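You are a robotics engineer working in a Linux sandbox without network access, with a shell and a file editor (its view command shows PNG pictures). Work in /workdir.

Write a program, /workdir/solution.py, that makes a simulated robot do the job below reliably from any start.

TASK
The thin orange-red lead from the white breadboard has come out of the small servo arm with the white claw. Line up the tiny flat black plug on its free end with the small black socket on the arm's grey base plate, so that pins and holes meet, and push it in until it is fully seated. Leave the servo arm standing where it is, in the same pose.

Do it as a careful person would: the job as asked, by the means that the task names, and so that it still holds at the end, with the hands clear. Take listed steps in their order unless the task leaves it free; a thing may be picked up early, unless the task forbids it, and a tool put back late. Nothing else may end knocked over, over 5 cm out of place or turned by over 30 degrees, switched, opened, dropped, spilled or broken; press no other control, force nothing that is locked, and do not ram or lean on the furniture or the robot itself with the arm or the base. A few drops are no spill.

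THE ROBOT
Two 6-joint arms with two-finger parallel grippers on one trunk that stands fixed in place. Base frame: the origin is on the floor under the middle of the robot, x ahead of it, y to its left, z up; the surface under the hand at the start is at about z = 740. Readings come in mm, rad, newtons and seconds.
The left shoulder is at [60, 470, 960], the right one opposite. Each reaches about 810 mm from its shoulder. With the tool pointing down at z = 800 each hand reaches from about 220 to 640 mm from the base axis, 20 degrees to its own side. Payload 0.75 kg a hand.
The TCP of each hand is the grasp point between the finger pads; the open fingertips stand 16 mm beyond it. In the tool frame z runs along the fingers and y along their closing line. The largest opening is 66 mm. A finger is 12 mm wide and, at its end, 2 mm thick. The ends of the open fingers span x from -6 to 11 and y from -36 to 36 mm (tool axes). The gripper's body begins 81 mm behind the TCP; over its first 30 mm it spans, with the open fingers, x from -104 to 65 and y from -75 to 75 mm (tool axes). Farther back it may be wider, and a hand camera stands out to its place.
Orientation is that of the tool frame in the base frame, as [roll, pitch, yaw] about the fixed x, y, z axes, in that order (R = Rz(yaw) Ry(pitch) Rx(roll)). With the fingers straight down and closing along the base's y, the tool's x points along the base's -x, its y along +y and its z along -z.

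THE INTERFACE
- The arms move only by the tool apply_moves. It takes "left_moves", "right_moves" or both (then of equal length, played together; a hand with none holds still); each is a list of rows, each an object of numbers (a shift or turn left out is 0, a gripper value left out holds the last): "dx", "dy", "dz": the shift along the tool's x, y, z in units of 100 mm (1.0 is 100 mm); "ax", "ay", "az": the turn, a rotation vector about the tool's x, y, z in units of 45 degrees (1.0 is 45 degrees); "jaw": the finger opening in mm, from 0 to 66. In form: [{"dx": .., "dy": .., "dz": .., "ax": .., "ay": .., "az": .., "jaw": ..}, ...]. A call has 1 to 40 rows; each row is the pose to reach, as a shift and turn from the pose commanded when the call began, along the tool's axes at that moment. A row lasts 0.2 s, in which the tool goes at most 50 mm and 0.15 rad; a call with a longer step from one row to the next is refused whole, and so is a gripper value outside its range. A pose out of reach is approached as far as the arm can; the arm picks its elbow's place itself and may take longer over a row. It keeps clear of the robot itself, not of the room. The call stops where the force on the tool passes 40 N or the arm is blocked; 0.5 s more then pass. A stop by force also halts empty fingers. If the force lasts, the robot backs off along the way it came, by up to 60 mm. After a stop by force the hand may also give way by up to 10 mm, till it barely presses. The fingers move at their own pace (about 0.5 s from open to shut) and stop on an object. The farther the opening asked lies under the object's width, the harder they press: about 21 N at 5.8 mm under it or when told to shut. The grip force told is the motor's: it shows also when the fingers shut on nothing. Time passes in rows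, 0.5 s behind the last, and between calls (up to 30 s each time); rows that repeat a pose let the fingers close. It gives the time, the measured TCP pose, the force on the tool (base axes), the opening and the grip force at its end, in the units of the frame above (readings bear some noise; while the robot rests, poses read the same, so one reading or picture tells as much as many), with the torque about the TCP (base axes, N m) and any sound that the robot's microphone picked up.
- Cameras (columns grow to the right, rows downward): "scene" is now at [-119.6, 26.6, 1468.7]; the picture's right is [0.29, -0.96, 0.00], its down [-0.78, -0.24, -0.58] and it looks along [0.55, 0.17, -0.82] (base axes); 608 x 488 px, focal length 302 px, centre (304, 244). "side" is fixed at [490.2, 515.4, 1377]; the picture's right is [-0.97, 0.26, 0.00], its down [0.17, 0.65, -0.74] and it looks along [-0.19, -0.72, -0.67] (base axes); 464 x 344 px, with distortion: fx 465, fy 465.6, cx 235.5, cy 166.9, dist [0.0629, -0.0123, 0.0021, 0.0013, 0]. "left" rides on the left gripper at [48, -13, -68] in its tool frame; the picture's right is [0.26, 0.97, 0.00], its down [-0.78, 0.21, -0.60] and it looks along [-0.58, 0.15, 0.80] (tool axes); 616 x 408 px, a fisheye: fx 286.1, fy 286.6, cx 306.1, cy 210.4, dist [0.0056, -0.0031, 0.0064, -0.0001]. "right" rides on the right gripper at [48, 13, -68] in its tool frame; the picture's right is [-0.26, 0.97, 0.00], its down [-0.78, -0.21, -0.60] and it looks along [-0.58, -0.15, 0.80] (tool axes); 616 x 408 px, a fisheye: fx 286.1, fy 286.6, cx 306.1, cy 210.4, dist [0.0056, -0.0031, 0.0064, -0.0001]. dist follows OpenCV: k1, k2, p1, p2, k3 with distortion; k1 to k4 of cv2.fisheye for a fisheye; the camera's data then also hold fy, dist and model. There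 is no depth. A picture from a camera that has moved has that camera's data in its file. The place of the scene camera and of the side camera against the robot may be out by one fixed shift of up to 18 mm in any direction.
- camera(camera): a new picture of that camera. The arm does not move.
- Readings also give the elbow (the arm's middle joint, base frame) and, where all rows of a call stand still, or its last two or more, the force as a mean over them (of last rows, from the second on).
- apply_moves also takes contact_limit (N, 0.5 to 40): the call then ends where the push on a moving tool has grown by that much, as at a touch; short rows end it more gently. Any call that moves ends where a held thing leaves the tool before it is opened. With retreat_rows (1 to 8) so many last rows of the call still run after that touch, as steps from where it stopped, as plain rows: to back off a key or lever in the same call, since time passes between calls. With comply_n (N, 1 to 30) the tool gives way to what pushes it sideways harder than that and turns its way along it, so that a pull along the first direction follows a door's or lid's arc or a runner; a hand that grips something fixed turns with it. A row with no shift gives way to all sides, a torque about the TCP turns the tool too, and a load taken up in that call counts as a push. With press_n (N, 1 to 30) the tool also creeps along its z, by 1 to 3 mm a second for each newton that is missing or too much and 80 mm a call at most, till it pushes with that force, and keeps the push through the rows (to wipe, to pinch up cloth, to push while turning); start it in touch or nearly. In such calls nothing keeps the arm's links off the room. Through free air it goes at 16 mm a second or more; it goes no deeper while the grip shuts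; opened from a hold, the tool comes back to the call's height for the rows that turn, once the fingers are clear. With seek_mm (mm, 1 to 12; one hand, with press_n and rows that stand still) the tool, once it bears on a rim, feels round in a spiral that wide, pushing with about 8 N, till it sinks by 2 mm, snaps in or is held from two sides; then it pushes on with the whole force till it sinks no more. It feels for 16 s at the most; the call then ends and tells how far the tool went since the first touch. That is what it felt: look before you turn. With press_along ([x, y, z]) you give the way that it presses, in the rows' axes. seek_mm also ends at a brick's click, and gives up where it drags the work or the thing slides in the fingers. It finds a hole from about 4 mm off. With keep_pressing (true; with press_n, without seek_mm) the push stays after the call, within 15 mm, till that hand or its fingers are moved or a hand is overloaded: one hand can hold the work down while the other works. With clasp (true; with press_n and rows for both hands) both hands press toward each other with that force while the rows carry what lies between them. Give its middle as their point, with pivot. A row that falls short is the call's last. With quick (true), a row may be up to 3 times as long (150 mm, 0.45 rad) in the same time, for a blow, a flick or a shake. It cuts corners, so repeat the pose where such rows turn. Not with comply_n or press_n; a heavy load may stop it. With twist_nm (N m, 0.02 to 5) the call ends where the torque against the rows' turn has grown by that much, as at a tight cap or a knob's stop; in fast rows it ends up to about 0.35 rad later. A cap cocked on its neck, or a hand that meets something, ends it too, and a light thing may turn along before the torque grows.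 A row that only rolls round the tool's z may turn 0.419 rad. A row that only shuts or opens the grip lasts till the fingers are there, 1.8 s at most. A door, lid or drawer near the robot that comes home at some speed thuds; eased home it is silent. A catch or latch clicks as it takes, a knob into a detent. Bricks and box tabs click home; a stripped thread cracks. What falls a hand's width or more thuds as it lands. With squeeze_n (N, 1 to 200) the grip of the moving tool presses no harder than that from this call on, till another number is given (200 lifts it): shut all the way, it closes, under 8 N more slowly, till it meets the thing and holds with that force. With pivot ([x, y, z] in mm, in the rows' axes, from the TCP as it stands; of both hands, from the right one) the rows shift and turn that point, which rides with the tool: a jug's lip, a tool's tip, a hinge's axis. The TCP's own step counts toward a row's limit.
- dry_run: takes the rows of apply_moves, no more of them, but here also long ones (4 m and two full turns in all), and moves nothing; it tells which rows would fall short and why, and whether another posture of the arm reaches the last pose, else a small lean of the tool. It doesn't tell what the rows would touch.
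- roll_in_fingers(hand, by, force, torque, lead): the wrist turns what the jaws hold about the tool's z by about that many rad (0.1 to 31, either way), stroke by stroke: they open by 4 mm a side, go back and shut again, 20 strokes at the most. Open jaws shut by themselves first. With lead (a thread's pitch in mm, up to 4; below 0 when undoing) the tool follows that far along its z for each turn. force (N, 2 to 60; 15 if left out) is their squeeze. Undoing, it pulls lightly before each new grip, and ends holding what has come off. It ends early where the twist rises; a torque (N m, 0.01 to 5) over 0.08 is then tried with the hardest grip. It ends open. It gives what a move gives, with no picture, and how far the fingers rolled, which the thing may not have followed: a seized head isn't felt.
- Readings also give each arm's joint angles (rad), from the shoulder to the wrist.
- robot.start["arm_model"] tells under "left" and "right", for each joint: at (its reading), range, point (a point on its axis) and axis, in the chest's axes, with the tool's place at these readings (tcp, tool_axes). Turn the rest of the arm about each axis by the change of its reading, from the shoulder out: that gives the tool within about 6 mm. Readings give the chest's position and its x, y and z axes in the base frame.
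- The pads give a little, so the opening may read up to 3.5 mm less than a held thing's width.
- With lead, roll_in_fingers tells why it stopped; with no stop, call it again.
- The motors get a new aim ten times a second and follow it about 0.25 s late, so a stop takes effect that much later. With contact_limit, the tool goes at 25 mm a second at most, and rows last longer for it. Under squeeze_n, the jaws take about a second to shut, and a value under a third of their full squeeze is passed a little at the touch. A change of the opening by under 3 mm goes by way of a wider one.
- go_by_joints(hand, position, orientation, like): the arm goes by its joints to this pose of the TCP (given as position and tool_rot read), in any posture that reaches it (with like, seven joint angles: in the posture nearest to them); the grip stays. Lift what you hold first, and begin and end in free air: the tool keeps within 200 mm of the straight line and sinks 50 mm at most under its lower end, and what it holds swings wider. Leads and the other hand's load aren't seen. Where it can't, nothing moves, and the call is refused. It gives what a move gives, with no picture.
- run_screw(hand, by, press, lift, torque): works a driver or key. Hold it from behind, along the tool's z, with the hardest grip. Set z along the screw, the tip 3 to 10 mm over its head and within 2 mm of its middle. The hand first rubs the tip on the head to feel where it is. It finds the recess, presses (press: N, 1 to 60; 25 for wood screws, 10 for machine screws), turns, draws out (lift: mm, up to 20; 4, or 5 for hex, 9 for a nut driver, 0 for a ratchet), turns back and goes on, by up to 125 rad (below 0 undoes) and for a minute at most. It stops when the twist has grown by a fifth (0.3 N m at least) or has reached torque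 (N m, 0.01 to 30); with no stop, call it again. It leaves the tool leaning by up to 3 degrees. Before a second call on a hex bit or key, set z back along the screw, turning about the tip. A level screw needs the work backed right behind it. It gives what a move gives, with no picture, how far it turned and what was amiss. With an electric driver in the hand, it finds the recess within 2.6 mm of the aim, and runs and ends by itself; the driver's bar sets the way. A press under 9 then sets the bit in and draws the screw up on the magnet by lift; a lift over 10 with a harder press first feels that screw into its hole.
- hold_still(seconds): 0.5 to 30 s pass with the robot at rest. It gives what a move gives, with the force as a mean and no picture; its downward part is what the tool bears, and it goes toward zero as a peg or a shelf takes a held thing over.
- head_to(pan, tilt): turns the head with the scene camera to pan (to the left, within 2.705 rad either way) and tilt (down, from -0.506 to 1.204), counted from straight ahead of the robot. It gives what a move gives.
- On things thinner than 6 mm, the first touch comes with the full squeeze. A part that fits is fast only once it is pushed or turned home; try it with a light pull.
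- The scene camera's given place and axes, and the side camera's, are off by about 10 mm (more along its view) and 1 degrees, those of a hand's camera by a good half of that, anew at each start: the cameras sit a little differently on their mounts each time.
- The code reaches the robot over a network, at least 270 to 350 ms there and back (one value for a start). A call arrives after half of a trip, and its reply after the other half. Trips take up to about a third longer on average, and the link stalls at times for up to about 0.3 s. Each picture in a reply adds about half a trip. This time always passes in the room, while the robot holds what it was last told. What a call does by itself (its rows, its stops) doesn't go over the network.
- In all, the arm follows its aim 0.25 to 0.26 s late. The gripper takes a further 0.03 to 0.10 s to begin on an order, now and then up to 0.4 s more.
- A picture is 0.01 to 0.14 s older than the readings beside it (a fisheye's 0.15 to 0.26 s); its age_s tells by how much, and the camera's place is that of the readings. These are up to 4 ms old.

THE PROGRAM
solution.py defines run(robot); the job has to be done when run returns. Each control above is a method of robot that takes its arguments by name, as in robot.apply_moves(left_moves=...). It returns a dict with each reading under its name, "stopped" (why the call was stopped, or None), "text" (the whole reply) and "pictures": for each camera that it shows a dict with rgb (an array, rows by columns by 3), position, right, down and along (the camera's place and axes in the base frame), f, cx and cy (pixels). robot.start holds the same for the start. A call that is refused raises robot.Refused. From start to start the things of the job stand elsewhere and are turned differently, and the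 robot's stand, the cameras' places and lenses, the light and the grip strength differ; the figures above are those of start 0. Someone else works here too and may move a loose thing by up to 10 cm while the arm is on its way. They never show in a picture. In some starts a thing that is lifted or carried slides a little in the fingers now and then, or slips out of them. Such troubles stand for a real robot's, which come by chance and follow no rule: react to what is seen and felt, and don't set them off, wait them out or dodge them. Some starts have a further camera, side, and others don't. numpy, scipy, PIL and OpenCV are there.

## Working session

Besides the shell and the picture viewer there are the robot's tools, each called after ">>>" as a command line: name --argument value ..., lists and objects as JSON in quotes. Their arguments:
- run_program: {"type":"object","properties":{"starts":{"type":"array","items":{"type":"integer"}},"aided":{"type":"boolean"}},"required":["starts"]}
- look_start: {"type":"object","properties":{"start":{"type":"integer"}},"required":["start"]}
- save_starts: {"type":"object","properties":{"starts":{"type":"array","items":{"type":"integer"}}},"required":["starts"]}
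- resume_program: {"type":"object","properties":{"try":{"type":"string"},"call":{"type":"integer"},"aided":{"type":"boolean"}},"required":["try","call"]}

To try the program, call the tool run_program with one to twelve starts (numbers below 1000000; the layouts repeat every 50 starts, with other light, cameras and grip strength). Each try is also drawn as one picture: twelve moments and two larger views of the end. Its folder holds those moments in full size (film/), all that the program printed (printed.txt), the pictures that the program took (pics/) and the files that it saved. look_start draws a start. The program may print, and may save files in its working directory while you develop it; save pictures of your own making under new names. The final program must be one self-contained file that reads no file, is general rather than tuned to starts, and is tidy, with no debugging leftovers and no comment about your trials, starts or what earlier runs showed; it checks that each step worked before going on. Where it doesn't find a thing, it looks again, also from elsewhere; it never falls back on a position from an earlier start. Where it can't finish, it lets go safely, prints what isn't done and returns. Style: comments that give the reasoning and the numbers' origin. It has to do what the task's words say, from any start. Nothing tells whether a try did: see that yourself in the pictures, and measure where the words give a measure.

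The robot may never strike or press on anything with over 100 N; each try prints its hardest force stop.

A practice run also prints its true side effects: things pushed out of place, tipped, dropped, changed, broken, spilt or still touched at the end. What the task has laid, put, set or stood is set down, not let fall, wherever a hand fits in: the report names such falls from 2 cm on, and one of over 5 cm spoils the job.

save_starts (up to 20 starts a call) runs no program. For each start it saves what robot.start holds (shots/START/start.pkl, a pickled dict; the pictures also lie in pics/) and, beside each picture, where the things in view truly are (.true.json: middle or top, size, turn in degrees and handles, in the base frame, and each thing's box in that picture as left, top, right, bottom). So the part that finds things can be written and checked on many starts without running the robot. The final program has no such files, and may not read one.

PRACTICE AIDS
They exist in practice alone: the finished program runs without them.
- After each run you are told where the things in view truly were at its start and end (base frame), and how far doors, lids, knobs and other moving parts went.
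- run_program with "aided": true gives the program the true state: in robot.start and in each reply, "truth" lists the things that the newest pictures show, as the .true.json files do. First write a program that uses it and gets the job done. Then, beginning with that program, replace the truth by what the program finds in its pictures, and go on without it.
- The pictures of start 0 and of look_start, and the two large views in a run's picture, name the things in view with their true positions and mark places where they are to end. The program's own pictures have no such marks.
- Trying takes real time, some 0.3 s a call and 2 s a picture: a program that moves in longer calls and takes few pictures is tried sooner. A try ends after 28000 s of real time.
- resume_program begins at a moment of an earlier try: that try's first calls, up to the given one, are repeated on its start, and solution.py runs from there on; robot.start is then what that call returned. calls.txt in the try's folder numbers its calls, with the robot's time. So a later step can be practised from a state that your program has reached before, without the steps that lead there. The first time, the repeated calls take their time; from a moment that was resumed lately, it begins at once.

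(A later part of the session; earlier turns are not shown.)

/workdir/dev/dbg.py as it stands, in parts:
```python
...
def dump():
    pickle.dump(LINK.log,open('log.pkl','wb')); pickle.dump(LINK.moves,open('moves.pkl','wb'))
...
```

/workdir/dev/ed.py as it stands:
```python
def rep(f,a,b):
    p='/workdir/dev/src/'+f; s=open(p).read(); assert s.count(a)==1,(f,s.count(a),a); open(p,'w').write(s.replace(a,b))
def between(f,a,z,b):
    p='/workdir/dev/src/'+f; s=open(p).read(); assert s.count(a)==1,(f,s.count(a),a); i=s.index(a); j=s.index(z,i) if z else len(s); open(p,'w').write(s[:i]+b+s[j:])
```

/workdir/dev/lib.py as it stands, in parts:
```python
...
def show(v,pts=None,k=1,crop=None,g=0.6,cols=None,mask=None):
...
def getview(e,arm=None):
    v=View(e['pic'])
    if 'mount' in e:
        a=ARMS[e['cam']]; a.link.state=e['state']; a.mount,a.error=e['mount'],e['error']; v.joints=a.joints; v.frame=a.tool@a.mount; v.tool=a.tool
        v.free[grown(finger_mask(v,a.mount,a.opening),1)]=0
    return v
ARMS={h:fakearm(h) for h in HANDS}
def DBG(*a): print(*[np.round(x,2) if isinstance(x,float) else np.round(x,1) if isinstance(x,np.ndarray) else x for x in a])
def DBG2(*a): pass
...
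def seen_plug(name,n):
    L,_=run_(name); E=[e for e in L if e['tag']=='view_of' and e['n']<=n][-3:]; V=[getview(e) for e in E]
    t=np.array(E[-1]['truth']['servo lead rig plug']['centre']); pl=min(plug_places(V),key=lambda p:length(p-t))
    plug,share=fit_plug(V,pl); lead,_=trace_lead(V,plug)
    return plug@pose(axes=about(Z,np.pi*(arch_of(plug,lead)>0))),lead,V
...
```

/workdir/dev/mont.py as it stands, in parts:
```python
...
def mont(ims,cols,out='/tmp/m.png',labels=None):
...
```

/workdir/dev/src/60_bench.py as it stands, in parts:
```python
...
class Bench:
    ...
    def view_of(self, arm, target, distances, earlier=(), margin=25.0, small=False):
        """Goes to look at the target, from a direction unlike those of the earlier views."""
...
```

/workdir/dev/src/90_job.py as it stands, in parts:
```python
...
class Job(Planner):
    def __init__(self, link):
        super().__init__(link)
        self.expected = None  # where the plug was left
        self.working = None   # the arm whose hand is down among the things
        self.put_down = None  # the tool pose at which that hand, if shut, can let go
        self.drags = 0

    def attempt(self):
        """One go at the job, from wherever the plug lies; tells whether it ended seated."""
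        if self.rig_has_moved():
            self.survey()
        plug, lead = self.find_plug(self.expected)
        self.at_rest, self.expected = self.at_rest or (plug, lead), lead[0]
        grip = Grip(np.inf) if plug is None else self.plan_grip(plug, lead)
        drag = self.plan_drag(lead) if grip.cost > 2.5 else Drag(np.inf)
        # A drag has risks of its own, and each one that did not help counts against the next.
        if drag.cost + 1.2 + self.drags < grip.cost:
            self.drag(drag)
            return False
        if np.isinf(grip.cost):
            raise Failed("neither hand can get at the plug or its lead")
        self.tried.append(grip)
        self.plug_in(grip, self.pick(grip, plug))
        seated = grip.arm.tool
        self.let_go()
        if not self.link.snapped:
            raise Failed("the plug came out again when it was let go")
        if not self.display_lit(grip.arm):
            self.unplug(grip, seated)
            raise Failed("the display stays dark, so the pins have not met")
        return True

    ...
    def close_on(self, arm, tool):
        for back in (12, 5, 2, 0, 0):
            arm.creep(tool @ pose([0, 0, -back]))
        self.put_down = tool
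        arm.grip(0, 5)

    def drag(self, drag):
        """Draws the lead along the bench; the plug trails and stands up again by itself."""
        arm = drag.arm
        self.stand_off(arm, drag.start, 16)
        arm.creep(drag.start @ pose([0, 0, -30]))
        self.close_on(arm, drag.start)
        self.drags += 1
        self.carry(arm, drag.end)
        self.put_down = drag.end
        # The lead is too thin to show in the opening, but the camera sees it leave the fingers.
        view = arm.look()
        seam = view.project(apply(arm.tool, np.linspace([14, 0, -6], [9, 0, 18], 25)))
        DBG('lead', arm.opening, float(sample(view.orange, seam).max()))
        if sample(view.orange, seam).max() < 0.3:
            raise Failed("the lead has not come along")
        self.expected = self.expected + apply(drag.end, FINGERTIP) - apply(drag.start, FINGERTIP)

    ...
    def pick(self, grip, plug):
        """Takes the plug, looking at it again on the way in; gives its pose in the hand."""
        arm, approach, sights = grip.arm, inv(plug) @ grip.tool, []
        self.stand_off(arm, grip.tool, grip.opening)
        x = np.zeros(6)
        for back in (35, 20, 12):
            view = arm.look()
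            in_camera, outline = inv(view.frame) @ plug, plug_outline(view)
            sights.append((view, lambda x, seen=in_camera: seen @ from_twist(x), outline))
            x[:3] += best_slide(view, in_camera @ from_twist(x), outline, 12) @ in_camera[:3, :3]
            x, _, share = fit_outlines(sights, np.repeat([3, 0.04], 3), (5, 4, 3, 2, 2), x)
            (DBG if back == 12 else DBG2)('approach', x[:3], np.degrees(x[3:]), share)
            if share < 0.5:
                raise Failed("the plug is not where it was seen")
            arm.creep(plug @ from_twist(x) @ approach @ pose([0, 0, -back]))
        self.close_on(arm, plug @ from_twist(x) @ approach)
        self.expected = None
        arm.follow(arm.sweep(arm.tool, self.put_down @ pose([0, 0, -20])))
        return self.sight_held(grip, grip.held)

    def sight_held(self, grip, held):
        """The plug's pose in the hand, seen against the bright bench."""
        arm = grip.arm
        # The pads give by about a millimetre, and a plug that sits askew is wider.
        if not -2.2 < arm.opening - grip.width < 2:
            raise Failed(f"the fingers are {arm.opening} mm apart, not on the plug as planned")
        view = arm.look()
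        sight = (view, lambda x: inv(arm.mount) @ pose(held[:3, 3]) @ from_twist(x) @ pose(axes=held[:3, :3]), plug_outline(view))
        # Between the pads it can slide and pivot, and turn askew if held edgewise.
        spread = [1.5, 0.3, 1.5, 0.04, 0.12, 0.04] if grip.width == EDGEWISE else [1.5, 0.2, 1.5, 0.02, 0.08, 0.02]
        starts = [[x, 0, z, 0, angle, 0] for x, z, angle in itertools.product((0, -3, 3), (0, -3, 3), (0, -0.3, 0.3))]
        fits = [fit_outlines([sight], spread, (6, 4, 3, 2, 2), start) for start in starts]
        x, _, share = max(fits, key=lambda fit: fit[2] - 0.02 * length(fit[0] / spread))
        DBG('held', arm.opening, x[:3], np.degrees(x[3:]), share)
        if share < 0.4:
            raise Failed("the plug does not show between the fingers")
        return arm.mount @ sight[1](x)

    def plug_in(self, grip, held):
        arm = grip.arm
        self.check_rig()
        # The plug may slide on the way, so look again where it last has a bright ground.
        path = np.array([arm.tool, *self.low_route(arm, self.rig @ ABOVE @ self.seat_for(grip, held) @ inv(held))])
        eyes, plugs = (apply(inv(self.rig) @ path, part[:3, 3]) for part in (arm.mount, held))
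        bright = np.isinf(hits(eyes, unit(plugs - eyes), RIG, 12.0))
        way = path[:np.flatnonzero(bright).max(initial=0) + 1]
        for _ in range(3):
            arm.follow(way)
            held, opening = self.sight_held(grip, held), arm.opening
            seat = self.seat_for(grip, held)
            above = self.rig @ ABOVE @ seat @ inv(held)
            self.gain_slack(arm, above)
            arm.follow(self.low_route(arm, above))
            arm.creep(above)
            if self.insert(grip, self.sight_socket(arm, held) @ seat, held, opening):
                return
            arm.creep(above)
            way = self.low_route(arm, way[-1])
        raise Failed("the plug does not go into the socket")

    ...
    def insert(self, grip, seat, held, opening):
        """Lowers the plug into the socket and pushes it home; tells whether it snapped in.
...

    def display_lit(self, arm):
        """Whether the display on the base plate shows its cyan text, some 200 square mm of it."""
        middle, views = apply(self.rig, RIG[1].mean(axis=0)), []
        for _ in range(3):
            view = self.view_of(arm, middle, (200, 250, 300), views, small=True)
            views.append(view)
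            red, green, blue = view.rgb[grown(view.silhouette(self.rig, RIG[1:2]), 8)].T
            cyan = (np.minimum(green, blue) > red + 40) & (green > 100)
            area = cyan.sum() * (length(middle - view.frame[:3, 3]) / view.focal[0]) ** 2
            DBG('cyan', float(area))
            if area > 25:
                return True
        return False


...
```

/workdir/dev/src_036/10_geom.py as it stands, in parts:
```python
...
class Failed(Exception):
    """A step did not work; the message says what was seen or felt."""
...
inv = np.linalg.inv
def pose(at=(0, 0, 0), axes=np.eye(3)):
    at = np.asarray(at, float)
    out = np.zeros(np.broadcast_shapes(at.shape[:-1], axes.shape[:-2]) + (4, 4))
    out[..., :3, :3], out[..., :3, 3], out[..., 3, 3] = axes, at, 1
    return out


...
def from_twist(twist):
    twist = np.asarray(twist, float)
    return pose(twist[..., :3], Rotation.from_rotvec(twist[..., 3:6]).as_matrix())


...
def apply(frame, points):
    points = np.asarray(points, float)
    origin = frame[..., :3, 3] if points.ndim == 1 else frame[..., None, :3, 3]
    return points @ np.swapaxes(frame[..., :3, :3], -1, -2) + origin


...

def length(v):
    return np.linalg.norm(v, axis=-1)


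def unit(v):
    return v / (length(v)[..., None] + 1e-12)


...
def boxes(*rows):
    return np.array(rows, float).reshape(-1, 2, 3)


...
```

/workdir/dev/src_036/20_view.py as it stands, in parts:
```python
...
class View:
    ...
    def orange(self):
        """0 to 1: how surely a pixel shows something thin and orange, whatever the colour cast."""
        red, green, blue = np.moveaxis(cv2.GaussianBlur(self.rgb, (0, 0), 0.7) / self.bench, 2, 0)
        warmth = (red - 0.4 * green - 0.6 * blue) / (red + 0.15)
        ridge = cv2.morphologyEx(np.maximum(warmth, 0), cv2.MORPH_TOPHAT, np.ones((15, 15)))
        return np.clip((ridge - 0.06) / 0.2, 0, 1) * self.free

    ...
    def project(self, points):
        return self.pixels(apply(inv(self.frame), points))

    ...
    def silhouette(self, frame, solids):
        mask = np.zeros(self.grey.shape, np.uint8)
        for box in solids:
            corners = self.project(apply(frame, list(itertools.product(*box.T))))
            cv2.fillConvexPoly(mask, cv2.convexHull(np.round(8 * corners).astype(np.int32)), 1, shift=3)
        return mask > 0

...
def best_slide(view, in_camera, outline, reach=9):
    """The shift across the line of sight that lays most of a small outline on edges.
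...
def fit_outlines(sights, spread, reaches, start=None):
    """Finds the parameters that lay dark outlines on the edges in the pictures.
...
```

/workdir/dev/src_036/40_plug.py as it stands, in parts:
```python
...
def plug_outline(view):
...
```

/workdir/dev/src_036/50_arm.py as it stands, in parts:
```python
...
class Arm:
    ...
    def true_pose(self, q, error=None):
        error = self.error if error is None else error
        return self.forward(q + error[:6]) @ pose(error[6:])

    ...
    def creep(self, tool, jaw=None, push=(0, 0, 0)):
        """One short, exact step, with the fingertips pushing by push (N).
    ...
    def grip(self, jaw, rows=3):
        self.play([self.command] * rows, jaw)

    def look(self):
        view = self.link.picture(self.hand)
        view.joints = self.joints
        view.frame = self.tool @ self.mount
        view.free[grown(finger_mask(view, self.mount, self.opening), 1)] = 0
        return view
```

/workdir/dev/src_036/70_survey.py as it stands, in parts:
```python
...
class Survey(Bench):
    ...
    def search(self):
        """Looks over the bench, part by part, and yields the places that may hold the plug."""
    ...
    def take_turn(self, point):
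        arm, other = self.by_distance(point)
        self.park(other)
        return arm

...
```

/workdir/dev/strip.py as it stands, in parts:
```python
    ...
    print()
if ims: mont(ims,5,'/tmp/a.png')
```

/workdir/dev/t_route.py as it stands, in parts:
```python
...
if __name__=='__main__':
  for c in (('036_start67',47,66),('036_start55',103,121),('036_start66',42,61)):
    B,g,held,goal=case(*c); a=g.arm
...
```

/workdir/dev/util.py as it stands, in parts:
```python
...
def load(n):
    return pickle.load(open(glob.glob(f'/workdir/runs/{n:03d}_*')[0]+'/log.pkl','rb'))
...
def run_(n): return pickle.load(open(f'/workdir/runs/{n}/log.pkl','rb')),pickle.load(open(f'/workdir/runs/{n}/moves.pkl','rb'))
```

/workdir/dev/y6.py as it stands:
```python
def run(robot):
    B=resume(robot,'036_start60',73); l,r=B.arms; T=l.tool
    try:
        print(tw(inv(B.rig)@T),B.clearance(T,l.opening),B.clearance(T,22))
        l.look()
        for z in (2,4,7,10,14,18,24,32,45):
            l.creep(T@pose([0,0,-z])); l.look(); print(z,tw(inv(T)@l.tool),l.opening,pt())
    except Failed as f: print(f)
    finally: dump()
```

```bash
cd /workdir/runs; for d in 030_* 033_* 035_* 036_*; do awk -v d=$d '/ approach /{a[++n]=$0} / held [0-9]/{if(n>0){print d; for(i=n-2;i<=n;i++){sub(/ [0-9.]+$/,"",a[i]); print "  " a[i]}; print "  " $0; n=0}}' $d/detail.txt; done | sed -e 's/approach//' -e 's/  */ /g' -e 's/\] \[[^]]*\]$/]/' -e 's/\(0\.[0-9][0-9]\)[0-9]*$/\1/' | tr -d '\n' | sed 's/03\([0-9]\)_start/\n3\1_/g'
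```

```text
33_50 90 [-0.09 0.01 -1.25] 92 [-0.14 -0.16 -0.63] 94 [-0.24 -0.34 -0.1 ] 103 held 2.1 [ 0.64 0.14 -0.23] [-0.35 -2.39 0.26] 0.95
33_50 122 [-0.11 -0.36 -0.18] 124 [-0.1 -0.27 -0.29] 126 [-0.06 0.1 -2.09] 135 held 2.1 [ 1.31 0.13 -0.86] [ 0.44 -3.03 0.29] 0.95
33_50 154 [-0.49 0.31 -0.59] 156 [-0.43 0.07 -0.37] 158 [ 0.09 -1.43 1.42] 167 held 1.9 [-1.71 -0.01 0.08] [-0.39 -0.43 -0.07] 0.9
33_53 70 [ 0.55 2.34 -0.11] 72 [ 0.11 -3.94 3.09] 74 [ 0.56 -1.16 1.84] 83 held 2.2 [ 1.46 -0.04 1.2 ] [-0.17 -1.17 -0.57] 0.96
33_55 73 [ 0.37 -2.64 1.5 ] 75 [ 0.08 -5.82 -2.74] 77 [ 0.35 -3.87 0.1 ] 86 held 2.4 [0.01 0.01 0.04] [-0.02 -0.01 0.01] 0.0
33_57 158 [-4.39 -5.21 -0.24] 160 [-2.03 -3.64 0.99] 162 [-0.39 -2.32 2. ] 171 held 2.1 [ 0.73 -0.04 0.69] [ 0.13 0.26 -0.44] 0.94
33_62 69 [-4.22 -0.02 -1.04] 71 [-3.24 0.29 -0.57] 73 [-5.49 -1.58 -1.91] 82 held 2.1 [-0.33 0.02 0.37] [ 0.08 -0.39 0.06] 0.88
33_65 67 [-1.03 1.01 -0.88] 69 [ 0.55 -0.39 0.25] 71 [ 1.08 -1. 0.67] 80 held 0.9 [ 1.16 -0.08 1.12] [ 0.33 1.43 -0. ] 0.28
33_65 98 [-1.65 0.45 -0.84] 100 [-0.69 -0.72 0.21] 102 [-1.23 -0.2 -0.08] 111 held 2.2 [-1.51 -0.08 0.37] [ 0.19 1.28 -0.16] 0.94
33_65 130 [-0.07 -0.22 -0.85] 132 [ 1. -1.28 2.3 ] 134 [-0.62 -0.49 0.54] 143 held 2.2 [ 1.94 -0.09 1.87] [-0.12 14.08 -0.42] 0.95
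33_65 163 [-0.8 0.98 -0.32] 165 [ 1.05 -1.04 0.4 ] 167 [ 0.64 -0.56 0.32] 176 held 2.5 [-1.77 -0.05 0.17] [-0.26 -1.97 -0.29] 0.94
36_55 107 [-0.4 -1.64 -1.91] 109 [-0.71 -2.06 -2.49] 111 [0.89 0.47 0.16] 120 held 2.1 [0.3 0.25 1.31] [-0.6 -1.04 0.84] 0.92
36_55 139 [-0.56 -2.04 -1.03] 141 [-0.99 -2.26 -1.45] 143 [-0.41 -1.79 -0.74] 152 held 2.1 [ 0.2 -0.06 -0.27] [ 0.03 -0.12 -0.08] 0.75
36_55 171 [-0.22 -1.27 -0.97] 173 [ 0.2 -0.61 -0.08] 175 [ 0.09 -0.9 -0.37] 184 held 2.1 [-0.86 0.31 1.38] [-0.68 -2.17 1.31] 0.92
36_60 43 [-1.52 -0.3 1.57] 45 [-3.29 -0.63 2.83] 47 [-1.38 0.23 1.44] 56 held 11.4 [-0.33 0.07 -0.12] [-1.07 -5.97 0.85] 0.96
36_60 138 [ 0.53 0.98 -0.29] 140 [ 0.55 -0.79 1.66] 142 [ 0.5 -1.78 2.83] 151 held 2.1 [-1.8 0.16 0.07] [-0.3 -0.79 0.58] 0.83
36_61 43 [0.15 1. 0.74] 45 [0.13 0.97 0.53] 47 [0.26 0.97 0.57] 56 held 2.2 [ 0.16 -0.12 0.13] [ 0.13 -1.94 -0.12] 0.96
36_64 44 [-1.34 -0.21 0.6 ] 46 [-2.74 -0.01 1.55] 48 [-2.13 -0.16 1.27] 57 held 11.2 [ 1.61 -0.15 0.95] [ -1.42 -14.84 3.59] 0.97
36_66 47 [-2.19 3.97 0.54] 49 [-0.53 0.61 2.62] 51 [-0.74 1.74 2.01] 60 held 2.2 [ 1.74 -0.14 -0.14] [-0.03 0.35 -0.62] 0.96
36_66 80 [-0.37 -0.7 -3.27] 82 [0.15 0.2 2.12] 84 [0.32 0.32 2.75] 93 held 2.2 [0.89 0.03 0.85] [-0.15 -3.68 0.1 ] 0.96
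36_67 52 [-3.62 2.35 2.87] 54 [ 0.9 -0.99 -0.83] 56 [ 1.09 -1.02 0.25] 65 held 2.1 [-0.44 0.11 2.29] [ 0.44 -3.45 0.58] 0.88
36_67 117 [-0.74 -0.24 -1.17] 119 [ 0.42 -0.84 3.07] 121 [-0.05 -0.58 1.44] 130 held 2.1 [ 3.28 -0.12 2.74] [2.75 3.63 1.7 ] 0.96
36_67 153 [-4.13 -1.72 0.12] 155 [-4.75 -0.66 0.88] 157 [-4.83 -0.52 0.98] 166 held 2.1 [ 4.35 -0.41 -1.37] [ 0.79 0.61 -0.58] 0.89
36_68 43 [-2.38 -0.92 0.57] 45 [-3.08 -0.85 1.08] 47 [-3.34 -0.95 1.33] 56 held 11.5 [-1.43 -0. -0.01] [-0.38 -7.96 1.35] 0.95
36_69 162 [ 0.8 -0.6 1.38] 164 [ 0.7 -0.05 1.71] 166 [0.51 0.62 1.93] 175 held 2.0 [-0.08 -0.01 -0.02] [-0.33 -1.14 -0.41] 0.96
```

```bash
cd /workdir/dev; cat > t_pick.py <<'E'
from lib import *
import os,re
C=[]
if not os.path.exists('/tmp/picks.pkl'):
  for d in sorted(glob.glob('/workdir/runs/03[356]_*')):
    name=os.path.basename(d); L,M=run_(name); det=open(d+'/detail.txt').read() if os.path.exists(d+'/detail.txt') else ''
    for i,e in enumerate(L):
        if e['tag']=='sight_held' and L[i-1]['tag']=='pick':
            m=re.search(r'^%d held ([\d.]+) .* ([\d.]+)\n%d held \[([^\]]*)\]'%(e['n'],e['n']),det,re.M)
            if not m or float(m[2])<0.8: continue
            v=getview(e); inhand=apply(inv(v.tool),np.array(m[3].split(),float))
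            try: plug,_,_=seen_plug(name,L[i-3]['n'])
            except Exception as x: print(name,x); continue
            mv=[m for m in M if m['n']<e['n'] and m['tag']=='grip'][-1]; a=ARMS[e['cam']]; a.error=e['error']; tool=a.true_pose(mv['q'])
            C.append((name,e['n'],plug,L[i-3:i],tool,inhand))
  pickle.dump(C,open('/tmp/picks.pkl','wb'))
C=pickle.load(open('/tmp/picks.pkl','rb'))
def old(plug,V):
    x=np.zeros(6); sights=[]
    for view in V:
        in_camera, outline = inv(view.frame) @ plug, plug_outline(view)
        sights.append((view, lambda x, seen=in_camera: seen @ from_twist(x), outline))
        x[:3] += best_slide(view, in_camera @ from_twist(x), outline, 12) @ in_camera[:3, :3]
        x, _, share = fit_outlines(sights, np.repeat([3, 0.04], 3), (5, 4, 3, 2, 2), x)
    return plug@from_twist(x),share
def new(sz,sr=0.04):
  def f(plug,V):
    x=np.zeros(6)
    for view in V:
        outline=plug_outline(view); place=lambda x: inv(view.frame)@pose(plug[:3,3])@from_twist(x)@pose(axes=plug[:3,:3])
        x[:3]+=view.frame[:3,:3]@best_slide(view,place(x),outline,12)
        x,_,share=fit_outlines([(view,place,outline)],[3,3,sz,sr,sr,sr],(5,4,3,2,2),x)
    return view.frame@place(x),share
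  return f
Ms=[lambda p,V:(p,1),old,new(1),new(.3),new(.1),new(.2,.015)]
R=[]
for name,n,plug,E,tool,inhand in C:
    V=[getview(e) for e in E]; r=[]
    for f in Ms:
        P,s=f(plug,V); r.append([*(inhand-apply(inv(tool),P[:3,3]))[[0,2]],s])
    R.append(r); print(name[-2:],n,' | '.join(f"{a:4.1f} {b:4.1f} {s:.1f}" for a,b,s in r))
R=np.array(R); print(R.mean(0).T,R.std(0).T,sep='\n')
E
python t_pick.py
```

```text
50 103  0.2  0.1 1.0 |  0.6  0.2 1.0 |  0.5  0.9 0.9 |  0.6  0.4 0.9 |  0.6  0.4 0.9 |  0.6  0.4 0.9
50 135  0.3  1.3 1.0 |  1.1 -0.7 1.0 |  0.6  1.2 0.9 |  0.6  1.4 0.9 |  0.6  1.4 0.9 |  0.6  1.4 0.9
50 167 -1.0 -1.9 1.0 | -1.4  0.0 1.0 | -0.7 -1.7 1.0 | -0.7 -1.9 1.0 | -0.6 -2.0 1.0 | -0.7 -1.9 1.0
53 83 -0.8 -2.3 1.0 | -0.2 -0.2 0.9 |  0.9 -3.3 1.0 |  1.3 -4.4 1.0 |  1.4 -4.8 1.0 |  1.3 -4.5 1.0
57 171 -2.0  0.5 1.0 |  1.1  0.8 0.8 |  3.3 -2.6 1.0 |  3.7 -3.3 1.0 |  4.7 -5.3 1.0 |  3.8 -3.5 1.0
62 82 -1.9  4.3 1.0 | -1.0 -1.1 0.9 | -2.1  1.3 1.0 | -2.5  2.5 1.0 | -3.1  4.2 1.0 | -2.8  3.4 1.0
65 111 -1.3  0.1 1.0 | -1.3 -0.5 1.0 | -1.2 -0.7 1.0 | -1.5  0.1 1.0 | -1.6  0.5 1.0 | -1.5  0.3 1.0
65 143  1.8  0.6 1.0 |  1.6  1.0 0.6 |  1.4  1.7 1.0 |  1.7  1.1 1.0 |  1.7  1.0 1.0 |  1.7  1.1 1.0
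65 176 -1.3 -0.1 1.0 | -1.3  0.8 1.0 | -0.6 -1.0 1.0 | -0.7 -0.8 1.0 | -0.8 -0.6 1.0 | -0.8 -0.5 1.0
55 120 -0.8  0.6 1.0 | -1.2  1.3 1.0 | -0.2 -0.6 1.0 | -0.4 -0.1 1.0 | -0.5  0.2 1.0 | -0.4  0.1 1.0
55 184 -3.6  0.0 1.0 | -2.9 -0.5 1.0 | -2.7 -0.7 1.0 | -2.7 -0.8 1.0 | -2.7 -0.9 1.0 | -2.7 -0.8 1.0
60 56 -1.5 -1.9 1.0 | -1.4  0.0 1.0 | -1.7  0.4 1.0 | -1.1 -0.9 1.0 | -0.3 -2.8 1.0 | -0.6 -2.0 1.0
60 151 -2.0 -3.6 1.0 | -2.5 -0.3 1.0 | -0.8 -4.7 1.0 | -0.9 -4.4 1.0 | -0.9 -4.4 1.0 | -0.9 -4.4 1.0
61 56  3.1 -0.7 1.0 |  3.6  0.1 1.0 |  3.4  0.4 1.0 |  3.7 -0.3 1.0 |  3.8 -0.5 1.0 |  3.7 -0.4 1.0
64 57 -0.3 -1.6 1.0 | -0.8  0.8 1.0 | -0.1 -0.8 1.0 |  0.1 -1.2 1.0 |  0.5 -2.3 1.0 |  0.4 -2.0 1.0
66 60 -3.6  0.3 1.0 | -0.9  0.4 0.7 | -0.5 -0.9 1.0 |  0.3 -2.9 1.0 |  0.6 -3.5 1.0 |  0.4 -3.2 1.0
66 93  1.2 -1.0 1.0 |  0.2  1.5 1.0 |  0.8  0.7 1.0 |  1.5 -0.7 1.0 |  1.6 -0.9 1.0 |  1.5 -0.8 1.0
67 65 -1.1 -0.9 1.0 |  0.2 -1.0 0.7 | -3.5 -1.1 0.5 | -4.0  0.6 0.5 | -4.0  0.8 0.5 |  0.8 -2.0 0.8
67 130  2.1 -0.8 1.0 |  1.5  0.6 1.0 |  1.8 -0.3 0.9 |  1.9 -0.4 0.9 |  1.9 -0.4 0.9 |  1.9 -0.4 0.9
67 166  2.5 -3.8 1.0 |  1.8 -1.0 1.0 |  2.6 -3.3 0.8 |  3.8 -7.0 0.7 |  3.8 -7.3 0.7 |  5.1 -7.2 0.5
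68 56  0.3 -3.4 1.0 | -1.4 -0.1 1.0 | -1.0 -1.0 1.0 | -0.8 -1.5 1.0 | -0.6 -2.4 1.0 | -0.6 -2.1 1.0
69 175 -1.7 -1.2 1.0 | -0.5  0.4 1.0 |  0.1 -0.9 1.0 |  1.0 -3.3 1.0 |  1.3 -4.3 1.0 |  1.1 -3.7 1.0
[[-0.51 -0.22  0.02  0.21  0.34  0.54]
 [-0.69  0.11 -0.78 -1.26 -1.55 -1.49]
 [ 1.    0.93  0.95  0.94  0.94  0.94]]
[[1.76 1.52 1.76 2.   2.15 1.93]
 [1.76 0.73 1.57 2.16 2.61 2.29]
 [0.   0.1  0.09 0.11 0.11 0.11]]
```

```bash
cd /workdir/dev; python - <<'E'
s=open('t_pick.py').read()
i=s.index('Ms=[')
s=s[:i]+'''def free(sp):
  def f(plug,V):
    x=np.zeros(15); sights=[]
    for k,view in enumerate(V):
        in_camera, outline = inv(view.frame) @ plug, plug_outline(view)
        sights.append((view, lambda x, seen=in_camera,k=k: pose(x[6+3*k:9+3*k])@seen @ from_twist(x), outline))
        x[6+3*k:9+3*k] = best_slide(view, in_camera @ from_twist(x), outline, 12)
        x, _, share = fit_outlines(sights, [3]*3+[.04]*3+[sp]*9, (5, 4, 3, 2, 2), x)
    return view.frame@sights[-1][1](x),share
  return f
Ms=[lambda p,V:(p,1),old,new(3),free(.1),free(.3),free(.6)]
R=[]
for name,n,plug,E,tool,inhand in C:
    V=[getview(e) for e in E]; r=[]
    for f in Ms:
        P,s=f(plug,V); r.append([*(inhand-apply(inv(tool),P[:3,3]))[[0,2]],s])
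    R.append(r)
R=np.array(R); print(R.mean(0).T,R.std(0).T,np.abs(R).max(0).T,R[:,:,2].min(0),sep='\\n')
for name in('036_start69','036_start63'):
  L,M=run_(name)
  for i,e in enumerate(L):
    if e['tag']=='pick' and L[i-2]['tag']=='pick':
        plug,_,_=seen_plug(name,e['n']); V=[getview(e) for e in L[i-2:i+1]]; print(name,e['n'],plug[:3,3],e['truth']['servo lead rig plug']['centre'],*[(f(plug,V)[0]-plug)[:3,3].round(1) for f in Ms[1:]])
'''
open('t_pick.py','w').write(s)
E
python t_pick.py
```

```text
[[-0.51 -0.22  0.14 -0.02  0.09  0.1 ]
 [-0.69  0.11 -0.62 -0.77 -0.96 -1.05]
 [ 1.    0.93  0.96  0.97  0.98  0.97]]
[[1.76 1.52 1.52 1.57 1.58 1.55]
 [1.76 0.73 1.77 2.12 1.97 2.31]
 [0.   0.1  0.04 0.07 0.06 0.06]]
[[3.57 3.6  3.31 3.44 3.4  3.39]
 [4.29 1.54 5.31 9.18 7.2  8.95]
 [1.   0.99 0.98 0.99 0.99 0.99]]
[1.   0.62 0.78 0.65 0.7  0.69]
036_start69 49 [454.54 116.15 745.69] [457.0, 115.0, 746.0] [-12.8  -1.1   8.7] [ 0.7  0.7 -0.2] [-0.4  0.5  0.8] [ 0.9  0.7 -0.3] [ 0.9  0.7 -0.3]
036_start69 109 [379.03  79.42 746.04] [381.0, 79.0, 746.0] [-6.2 -0.2  5.1] [0.9 1.9 1. ] [-0.7  1.4  1.9] [0.3 1.7 1.3] [0.5 1.8 1.3]
036_start69 166 [381.54  81.11 746.07] [384.0, 80.0, 747.0] [-0.4  0.6  2. ] [0.4 0.4 1.8] [-0.1  0.3  2. ] [0.4 0.4 1.8] [0.5 0.4 1.8]
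036_start63 76 [290.67  -1.29 743.82] [289.0, -5.0, 744.0] [-0.8  2.8  3.9] [ 0.3 -2.   1.6] [-0.1  1.4  2.4] [-0.2  0.3  2.5] [ 0.2 -2.6  1.9]
036_start63 188 [299.81 -17.61 743.07] [297.0, -17.0, 743.0] [-0.5  2.   0.5] [-0.5  2.   0.6] [-0.5  2.   0.6] [-0.5  2.   0.6] [-0.5  1.9  0.5]
036_start63 216 [297.14 -19.04 741.58] [295.0, -18.0, 743.0] [0.5 2.2 4.4] [0.  1.6 2.2] [0.2 1.8 2.7] [0.1 1.6 2.3] [0.1 1.6 2.3]
```

```bash
cd /workdir/dev; cat > t.py <<'E'
from lib import *
for name in('036_start69','036_start63','036_start66'):
  L,M=run_(name)
  for i,e in enumerate(L):
    if e['tag']=='pick' and L[i-2]['tag']=='pick':
        plug,_,_=seen_plug(name,e['n']); print(name,e['n'])
        for e in L[i-2:i+1]:
            view=getview(e); x=np.zeros(6)
            outline=plug_outline(view); place=lambda x: inv(view.frame)@pose(plug[:3,3])@from_twist(x)@pose(axes=plug[:3,:3])
            x[:3]+=view.frame[:3,:3]@best_slide(view,place(x),outline,12)
            x,_,share=fit_outlines([(view,place,outline)],[3,3,.05,.04,.04,.04],(5,4,3,2,2),x)
            print('  ',x[:2],round(share,2),'q',np.round(view.joints,3).tolist(),e['pic'].get('age_s'),e['state'][e['cam']+'_wrist_torque'])
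E
python t.py
```

```text
036_start69 49
   [1.5  1.76] 0.98 q [1.127, 0.941, 1.148, -0.897, 0.547, 2.092] 0.157 [-0.02, 0.1, -0.1]
   [1.71 0.64] 0.98 q [1.114, 1.02, 1.035, -0.84, 0.578, 2.04] 0.169 [0.22, -0.08, 0.24]
   [0.38 0.6 ] 0.98 q [1.113, 1.021, 1.067, -0.908, 0.523, 2.076] 0.161 [-0.17, 0.12, -0.34]
036_start69 109
   [2.56 2.33] 0.98 q [1.265, 0.823, 1.373, -0.994, 0.703, 1.644] 0.162 [0.27, 0.09, 0.31]
   [2.17 1.62] 0.98 q [1.249, 0.875, 1.318, -1.021, 0.69, 1.685] 0.188 [-0.22, -0.01, -0.33]
   [2.8  2.38] 0.98 q [1.243, 0.882, 1.339, -1.085, 0.65, 1.735] 0.167 [-0.23, -0.03, -0.33]
036_start69 166
   [2.97 1.07] 0.98 q [1.301, 0.896, 1.242, -0.983, 0.856, 1.749] 0.177 [0.26, 0.27, 0.22]
   [3.54 0.96] 0.98 q [1.284, 0.956, 1.173, -0.99, 0.857, 1.754] 0.169 [0.13, -0.02, 0.22]
   [4.51 0.63] 0.98 q [1.271, 0.998, 1.138, -1.005, 0.85, 1.76] 0.184 [-0.23, 0.01, -0.34]
036_start63 76
   [ 1.17 -0.27] 0.98 q [1.096, 0.499, 1.824, 0.107, 0.403, -0.489] 0.2 [0.31, 0.25, -0.01]
   [ 0.57 -0.59] 0.98 q [1.105, 0.55, 1.806, 0.06, 0.36, -0.433] 0.197 [0.28, 0.17, 0.01]
   [0.07 1.43] 0.56 q [1.106, 0.592, 1.789, 0.088, 0.324, -0.47] 0.188 [0.36, 0.17, -0.07]
036_start63 188
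   [-0.63  1.9 ] 0.98 q [1.011, 0.538, 1.792, 0.53, 0.431, 2.666] 0.195 [-0.12, -0.1, 0.11]
   [-0.71  1.85] 0.98 q [1.009, 0.603, 1.724, 0.52, 0.482, 2.705] 0.199 [-0.19, -0.29, 0.12]
   [-0.7   1.84] 0.98 q [1.003, 0.667, 1.65, 0.516, 0.54, 2.724] 0.206 [-0.15, -0.28, 0.1]
036_start63 216
   [-0.74  1.17] 0.98 q [0.963, 0.603, 1.658, 0.547, 0.646, 2.489] 0.205 [-0.23, -0.26, 0.19]
   [-1.55  1.95] 0.98 q [0.968, 0.666, 1.592, 0.53, 0.682, 2.525] 0.188 [-0.21, -0.2, 0.15]
   [-0.58  1.29] 0.98 q [1.005, 0.659, 1.663, 0.54, 0.516, 2.498] 0.18 [0.23, 0.24, -0.14]
036_start66 51
   [5.14 1.68] 0.98 q [1.199, 0.932, 1.127, -0.781, 0.745, 1.77] 0.211 [0.25, 0.06, 0.12]
   [6.14 0.96] 0.98 q [1.177, 1.003, 1.047, -0.778, 0.749, 1.767] 0.204 [0.18, 0.1, 0.13]
   [5.67 0.85] 0.96 q [1.156, 1.022, 1.027, -0.759, 0.702, 1.744] 0.196 [-0.27, -0.04, -0.1]
036_start66 84
   [-0.19 -0.02] 0.98 q [0.629, 0.946, 0.937, 0.278, 1.501, 0.259] 0.188 [-0.24, -0.29, 0.15]
   [0.09 0.12] 0.98 q [0.65, 0.946, 1.014, 0.268, 1.412, 0.255] 0.181 [0.08, 0.33, -0.05]
   [ 0.37 -0.21] 0.98 q [0.658, 0.981, 0.989, 0.273, 1.44, 0.247] 0.197 [-0.11, -0.35, 0.09]
```

```bash
cd /workdir/dev; cat > t.py <<'E'
from lib import *
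C=pickle.load(open('/tmp/picks.pkl','rb'))
for name,n,plug,E,tool,inhand in C:
    plug,_,V=seen_plug(name,E[0]['n']); o=[]
    for view in V+[getview(e) for e in E]:
        x=np.zeros(6); outline=plug_outline(view); place=lambda x: inv(view.frame)@pose(plug[:3,3])@from_twist(x)@pose(axes=plug[:3,:3])
        x[:3]+=view.frame[:3,:3]@best_slide(view,place(x),outline,12)
        x,cov,share=fit_outlines([(view,place,outline)],[9,9,9,.04,.04,.04],(5,4,3,2,2,2),x)
        u=unit(plug[:3,3]-view.frame[:3,3]); o.append(f"{x[:3]@u:5.1f}±{np.sqrt(u@cov[:3,:3]@u):.1f}")
    print(name[-2:],n,*o[:3],'|',*o[3:])
E
python t.py
```

```text
50 103   3.4±2.5  -2.5±1.1  -0.5±1.2 |   1.9±2.4   0.3±1.9  -1.7±1.1
50 135  -0.6±1.0  -1.1±5.0  -1.5±1.1 |   0.1±2.6  -2.0±1.9   0.6±1.4
50 167  -1.2±0.9   3.7±3.9  -0.8±1.2 |   1.4±2.4  -0.2±1.3  -0.3±1.0
53 83   1.7±1.2   0.0±9.0  -1.4±1.0 |   4.5±3.0   1.0±1.9   1.5±1.5
57 171   2.0±1.3   1.8±2.7   6.0±3.3 |   6.8±0.9   5.5±0.7   5.4±0.5
62 82  -0.2±1.1   0.3±1.4  -1.4±0.9 |   4.0±1.0   3.9±0.7   3.2±0.6
65 111   1.3±1.5  -1.0±0.9  -1.5±0.9 |   1.9±1.1   0.8±0.9   1.2±0.7
65 143   1.4±1.4  -1.5±0.9   0.6±1.0 |   0.9±1.3  -1.0±0.9  -1.7±0.7
65 176   2.4±3.1   0.9±1.0   1.7±1.5 |   1.4±1.0  -0.1±0.8   1.1±0.6
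55 120   0.3±1.1  -0.9±1.0   0.4±2.5 |   2.9±1.4   2.3±0.9   1.5±0.8
55 184  -0.2±1.1   1.2±1.7   0.3±1.7 |   1.6±1.1   0.5±0.8   1.0±0.7
60 56   1.2±1.1  -2.1±0.9   2.1±3.9 |  -2.3±0.9  -2.5±0.6  -2.4±0.5
60 151  -1.2±1.2   1.9±1.3   3.4±3.6 |   4.4±5.7   2.8±4.3   5.8±3.6
61 56  -0.9±0.9   7.7±3.2  -0.1±1.4 |  -1.0±1.2  -0.4±0.8  -1.3±0.5
64 57   1.1±1.0   0.1±0.8   2.1±4.7 |  -1.5±0.7  -1.2±0.5  -0.9±0.4
66 60   2.9±3.2   1.1±0.9   3.6±2.1 |   5.5±2.1   1.9±1.3   1.8±1.1
66 93  -2.3±1.2   0.9±2.1   3.9±1.9 |   5.2±2.1  -1.0±1.0  -3.3±0.8
67 65   8.4±3.7   3.1±6.3   0.1±1.4 | -14.2±4.9   2.1±4.0   5.3±2.3
67 130   2.2±2.6   2.5±1.9  -1.3±0.9 |   1.5±1.3   0.5±1.0  -0.7±0.9
67 166  -5.0±1.0  -5.0±1.0   6.0±2.8 |  -2.2±1.5  -1.5±1.5  -5.0±1.3
68 56   4.3±2.4  -0.7±0.9   3.0±1.2 |  -2.4±0.7  -2.5±0.5  -2.9±0.4
69 175   1.5±1.8   4.8±3.6   2.1±1.7 |   0.2±2.6   0.1±1.8  -0.2±1.1
```

```bash
cd /workdir/dev; cat > /tmp/e.py <<'E'
import sys; sys.path.insert(0,'/workdir/dev')
from ed import *
between('90_job.py','        x = np.zeros(6)\n        for back in (35','        self.expected = None\n        arm.follow','''        x = np.zeros(6)
        for back in (35, 20, 12):
            # Each picture is fitted alone: the play in the joints spoils so short a baseline.
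            view = arm.look()
            sight = (view, lambda x: inv(view.frame) @ nudged(plug, x), plug_outline(view))
            x[:3] += view.frame[:3, :3] @ best_slide(view, sight[1](x), sight[2], 12)
            x, _, share = fit_outlines([sight], [3, 3, 2, 0.03, 0.03, 0.03], (5, 4, 3, 2, 2), x)
            (DBG if back == 12 else DBG2)('approach', x[:3], np.degrees(x[3:]), share)
            if share < 0.5:
                raise Failed("the plug is not where it was seen")
            arm.creep(nudged(plug, x) @ approach @ pose([0, 0, -back]))
        self.close_on(arm, nudged(plug, x) @ approach)
''')
rep('90_job.py','inv(arm.mount) @ pose(held[:3, 3]) @ from_twist(x) @ pose(axes=held[:3, :3])','inv(arm.mount) @ nudged(held, x)')
rep('10_geom.py','def length(v):','''def nudged(frame, twist):
    """The frame shifted, and turned about its own origin, in the axes that it is given in."""
    return pose(frame[:3, 3]) @ from_twist(twist) @ pose(axes=frame[:3, :3])


def length(v):''')
rep('90_job.py','for back in (12, 5, 2, 0, 0):','for back in (12, 5, 2, 0, -0.5):  # friction stops the hand a little short')
between('90_job.py','        seam = view.project','            raise Failed("the lead has not','''        seam = view.silhouette(arm.tool, boxes([5, -7, 0, 13, 7, 18]))
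        DBG('lead', arm.opening, float(view.orange[seam].max()))
        if view.orange[seam].max() < 0.3:
''')
rep('90_job.py','''        if not self.display_lit(grip.arm):''','''        if not self.display_lit():''')
rep('90_job.py','''    def display_lit(self, arm):''','''    def display_lit(self):''')
rep('90_job.py','''        for _ in range(3):
            view = self.view_of(arm, middle, (200''','''        arm = self.take_turn(middle)
        for _ in range(3):
            view = self.view_of(arm, middle, (200''')
E
python /tmp/e.py; cat /workdir/runs/036_start60/printed.txt; cat y6.py; cat > t.py <<'E'
from lib import *
ims=[]
for name,n in (('036_start60',40),('036_start60',135),('036_start67',149),('036_start67',113),('036_start63',125),('036_start55',77)):
    plug,lead,V=seen_plug(name,n)
    for v in V:
        c=v.project(plug[:3,3]).astype(int); im=show(v,k=3,crop=(c[0]-30,c[1]-30,c[0]+30,c[1]+30),g=0.7); cv2.putText(im,f"{name[-2:]} {n}",(2,12),0,0.45,(255,0,0),1); ims.append(im)
mont(ims,6,'/tmp/a.png')
E
python t.py
```

```text
stored s.pkl 29
[39] [406.6 173.5 745.1] yaw 26 tilt 0 46 grip 2.8 left w12 lean 40 open 20
slack 11.97
  [70] ['heard: snap']
snapped at step 6
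  [74] ['heard: pop']
[74] the plug came out again when it was let go @attempt<run<run<<module>
[85] [411.6  25.1 744.5] yaw -92 tilt 90 46 grip none
lead 2.2 1.0
dragged 2.81 left [-8.  40.3] 0.0
[117] close views show no plug near [404.  71. 745.] @inspect<new<find_plug<attempt
[133] [397.8  56.4 746. ] yaw 4 tilt 16 46 grip 3.0 right w3 lean 23 open 11
slack 11.89
held 2.1 [-3.  -0.  -1.4] [ 0.   0.3 -0. ] 0.5
slack 11.86
slack 11.9
[315] the plug does not go into the socket @plug_in<attempt<run<run
Not done: the plug is not in its socket.
END 323 560.8 TRUE [394.0, 60.0, 747.0] inrig [-78.9 101.2   7. ] yaw -29.0 tilt 96
def run(robot):
    B=resume(robot,'036_start60',73); l,r=B.arms; T=l.tool
    try:
        print(tw(inv(B.rig)@T),B.clearance(T,l.opening),B.clearance(T,22))
        l.look()
        for z in (2,4,7,10,14,18,24,32,45):
            l.creep(T@pose([0,0,-z])); l.look(); print(z,tw(inv(T)@l.tool),l.opening,pt())
    except Failed as f: print(f)
    finally: dump()
```

View /tmp/a.png

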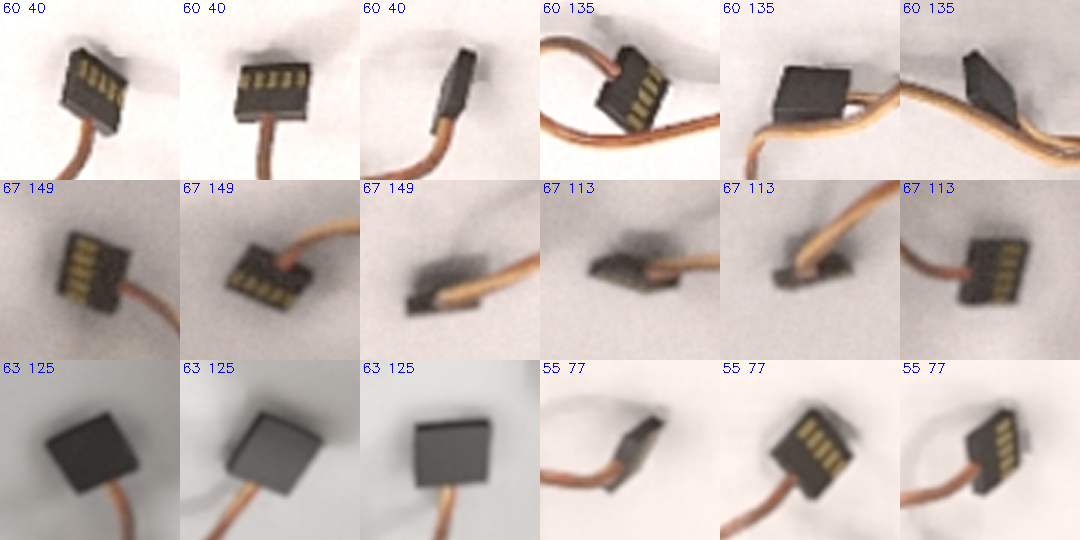

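```bash
cd /workdir/dev; cat mkset.py t_trace.py; ls -la /tmp/set.pkl
```

```text
from lib import *
import re
out=[]
for d in sorted(glob.glob('/workdir/runs/0[3-9]*/detail.txt')):
    name=d.split('/')[-2]
    for line in open(d):
        m=re.match(r'(\d+) arch',line)
        if m:
            try:
                plug,lead,V=seen_plug(name,int(m[1]))
                L,_=run_(name); E=[e for e in L if e['tag']=='view_of' and e['n']<=int(m[1])][-3:]
                out.append((name,int(m[1]),plug,E,[v.frame for v in V]))
            except Exception as e: print(name,m[1],e)
pickle.dump(out,open('/tmp/set.pkl','wb')); print(len(out))
from lib import *
import time
S=pickle.load(open('/tmp/set.pkl','rb'))
def trace2(views, plug, steps=45, gain=2.0, beam=80, cell=1.0, thr=0.6, bend=2,n=600):
    wires = [np.minimum(1.3 * cv2.GaussianBlur(np.minimum(gain*view.orange,1), (0, 0), 1.5), 1) for view in views]
    fan = sphere(n)
    paths, scores = apply(plug, [[[0, 0, 6 - LEAD_STEP], [0, 0, 6]]]), np.zeros(1)
    for _ in range(steps):
        straight = unit(paths[:, -1] - paths[:, -2]) @ fan.T
        old, way = np.nonzero(straight > 0.75)
        points = paths[old, -1] + LEAD_STEP * fan[way]
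        pixels = [view.project(points) for view in views]
        seen = np.sum([view.sees(at) for view, at in zip(views, pixels)], axis=0)
        support = np.sum([sample(wire, at, mode="constant") for wire, at in zip(wires, pixels)], axis=0) / np.maximum(seen, 2)
        total = scores[old] + support - bend * (1 - straight[old, way])
        best = np.argsort(-total)
        best = best[(support[best] > thr) & (points[best, 2] > TABLE - 3)]
        best = best[np.sort(np.unique(np.round(points[best]/cell), axis=0, return_index=True)[1])[:beam]]
        if not len(best):
            break
        paths, scores = np.concatenate([paths[old[best]], points[best, None]], axis=1), total[best]
    return paths[0, 1:], scores[0]
D=[]
for name,n,plug,E,F in S:
    V=[getview(e) for e in E]
    for v,f in zip(V,F): v.frame=f
    D.append((V,plug))
def test(f,**k):
    t=time.time(); o=[]
    for V,plug in D:
        lead,_=f(V,plug,**k); dist=np.max([sample(cv2.distanceTransform((v.orange<0.2).astype(np.uint8),cv2.DIST_L2,3),v.project(lead))*v.sees(v.project(lead)) for v in V],axis=0)
        o.append(f"{len(lead)}"+(f"!{np.argmax(dist>4)}" if (dist>4).any() else '')+('^' if lead[:,2].max()>785 else ''))
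    print(k,' '.join(o),'%.2fs'%((time.time()-t)/len(D)))
if __name__=='__main__':
    test(trace_lead); test(trace2); test(trace2,thr=0.7); test(trace2,thr=0.7,n=1200); test(trace2,thr=0.7,beam=40)
-rw-r--r-- 1 agent agent 91331949 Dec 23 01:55 /tmp/set.pkl
```

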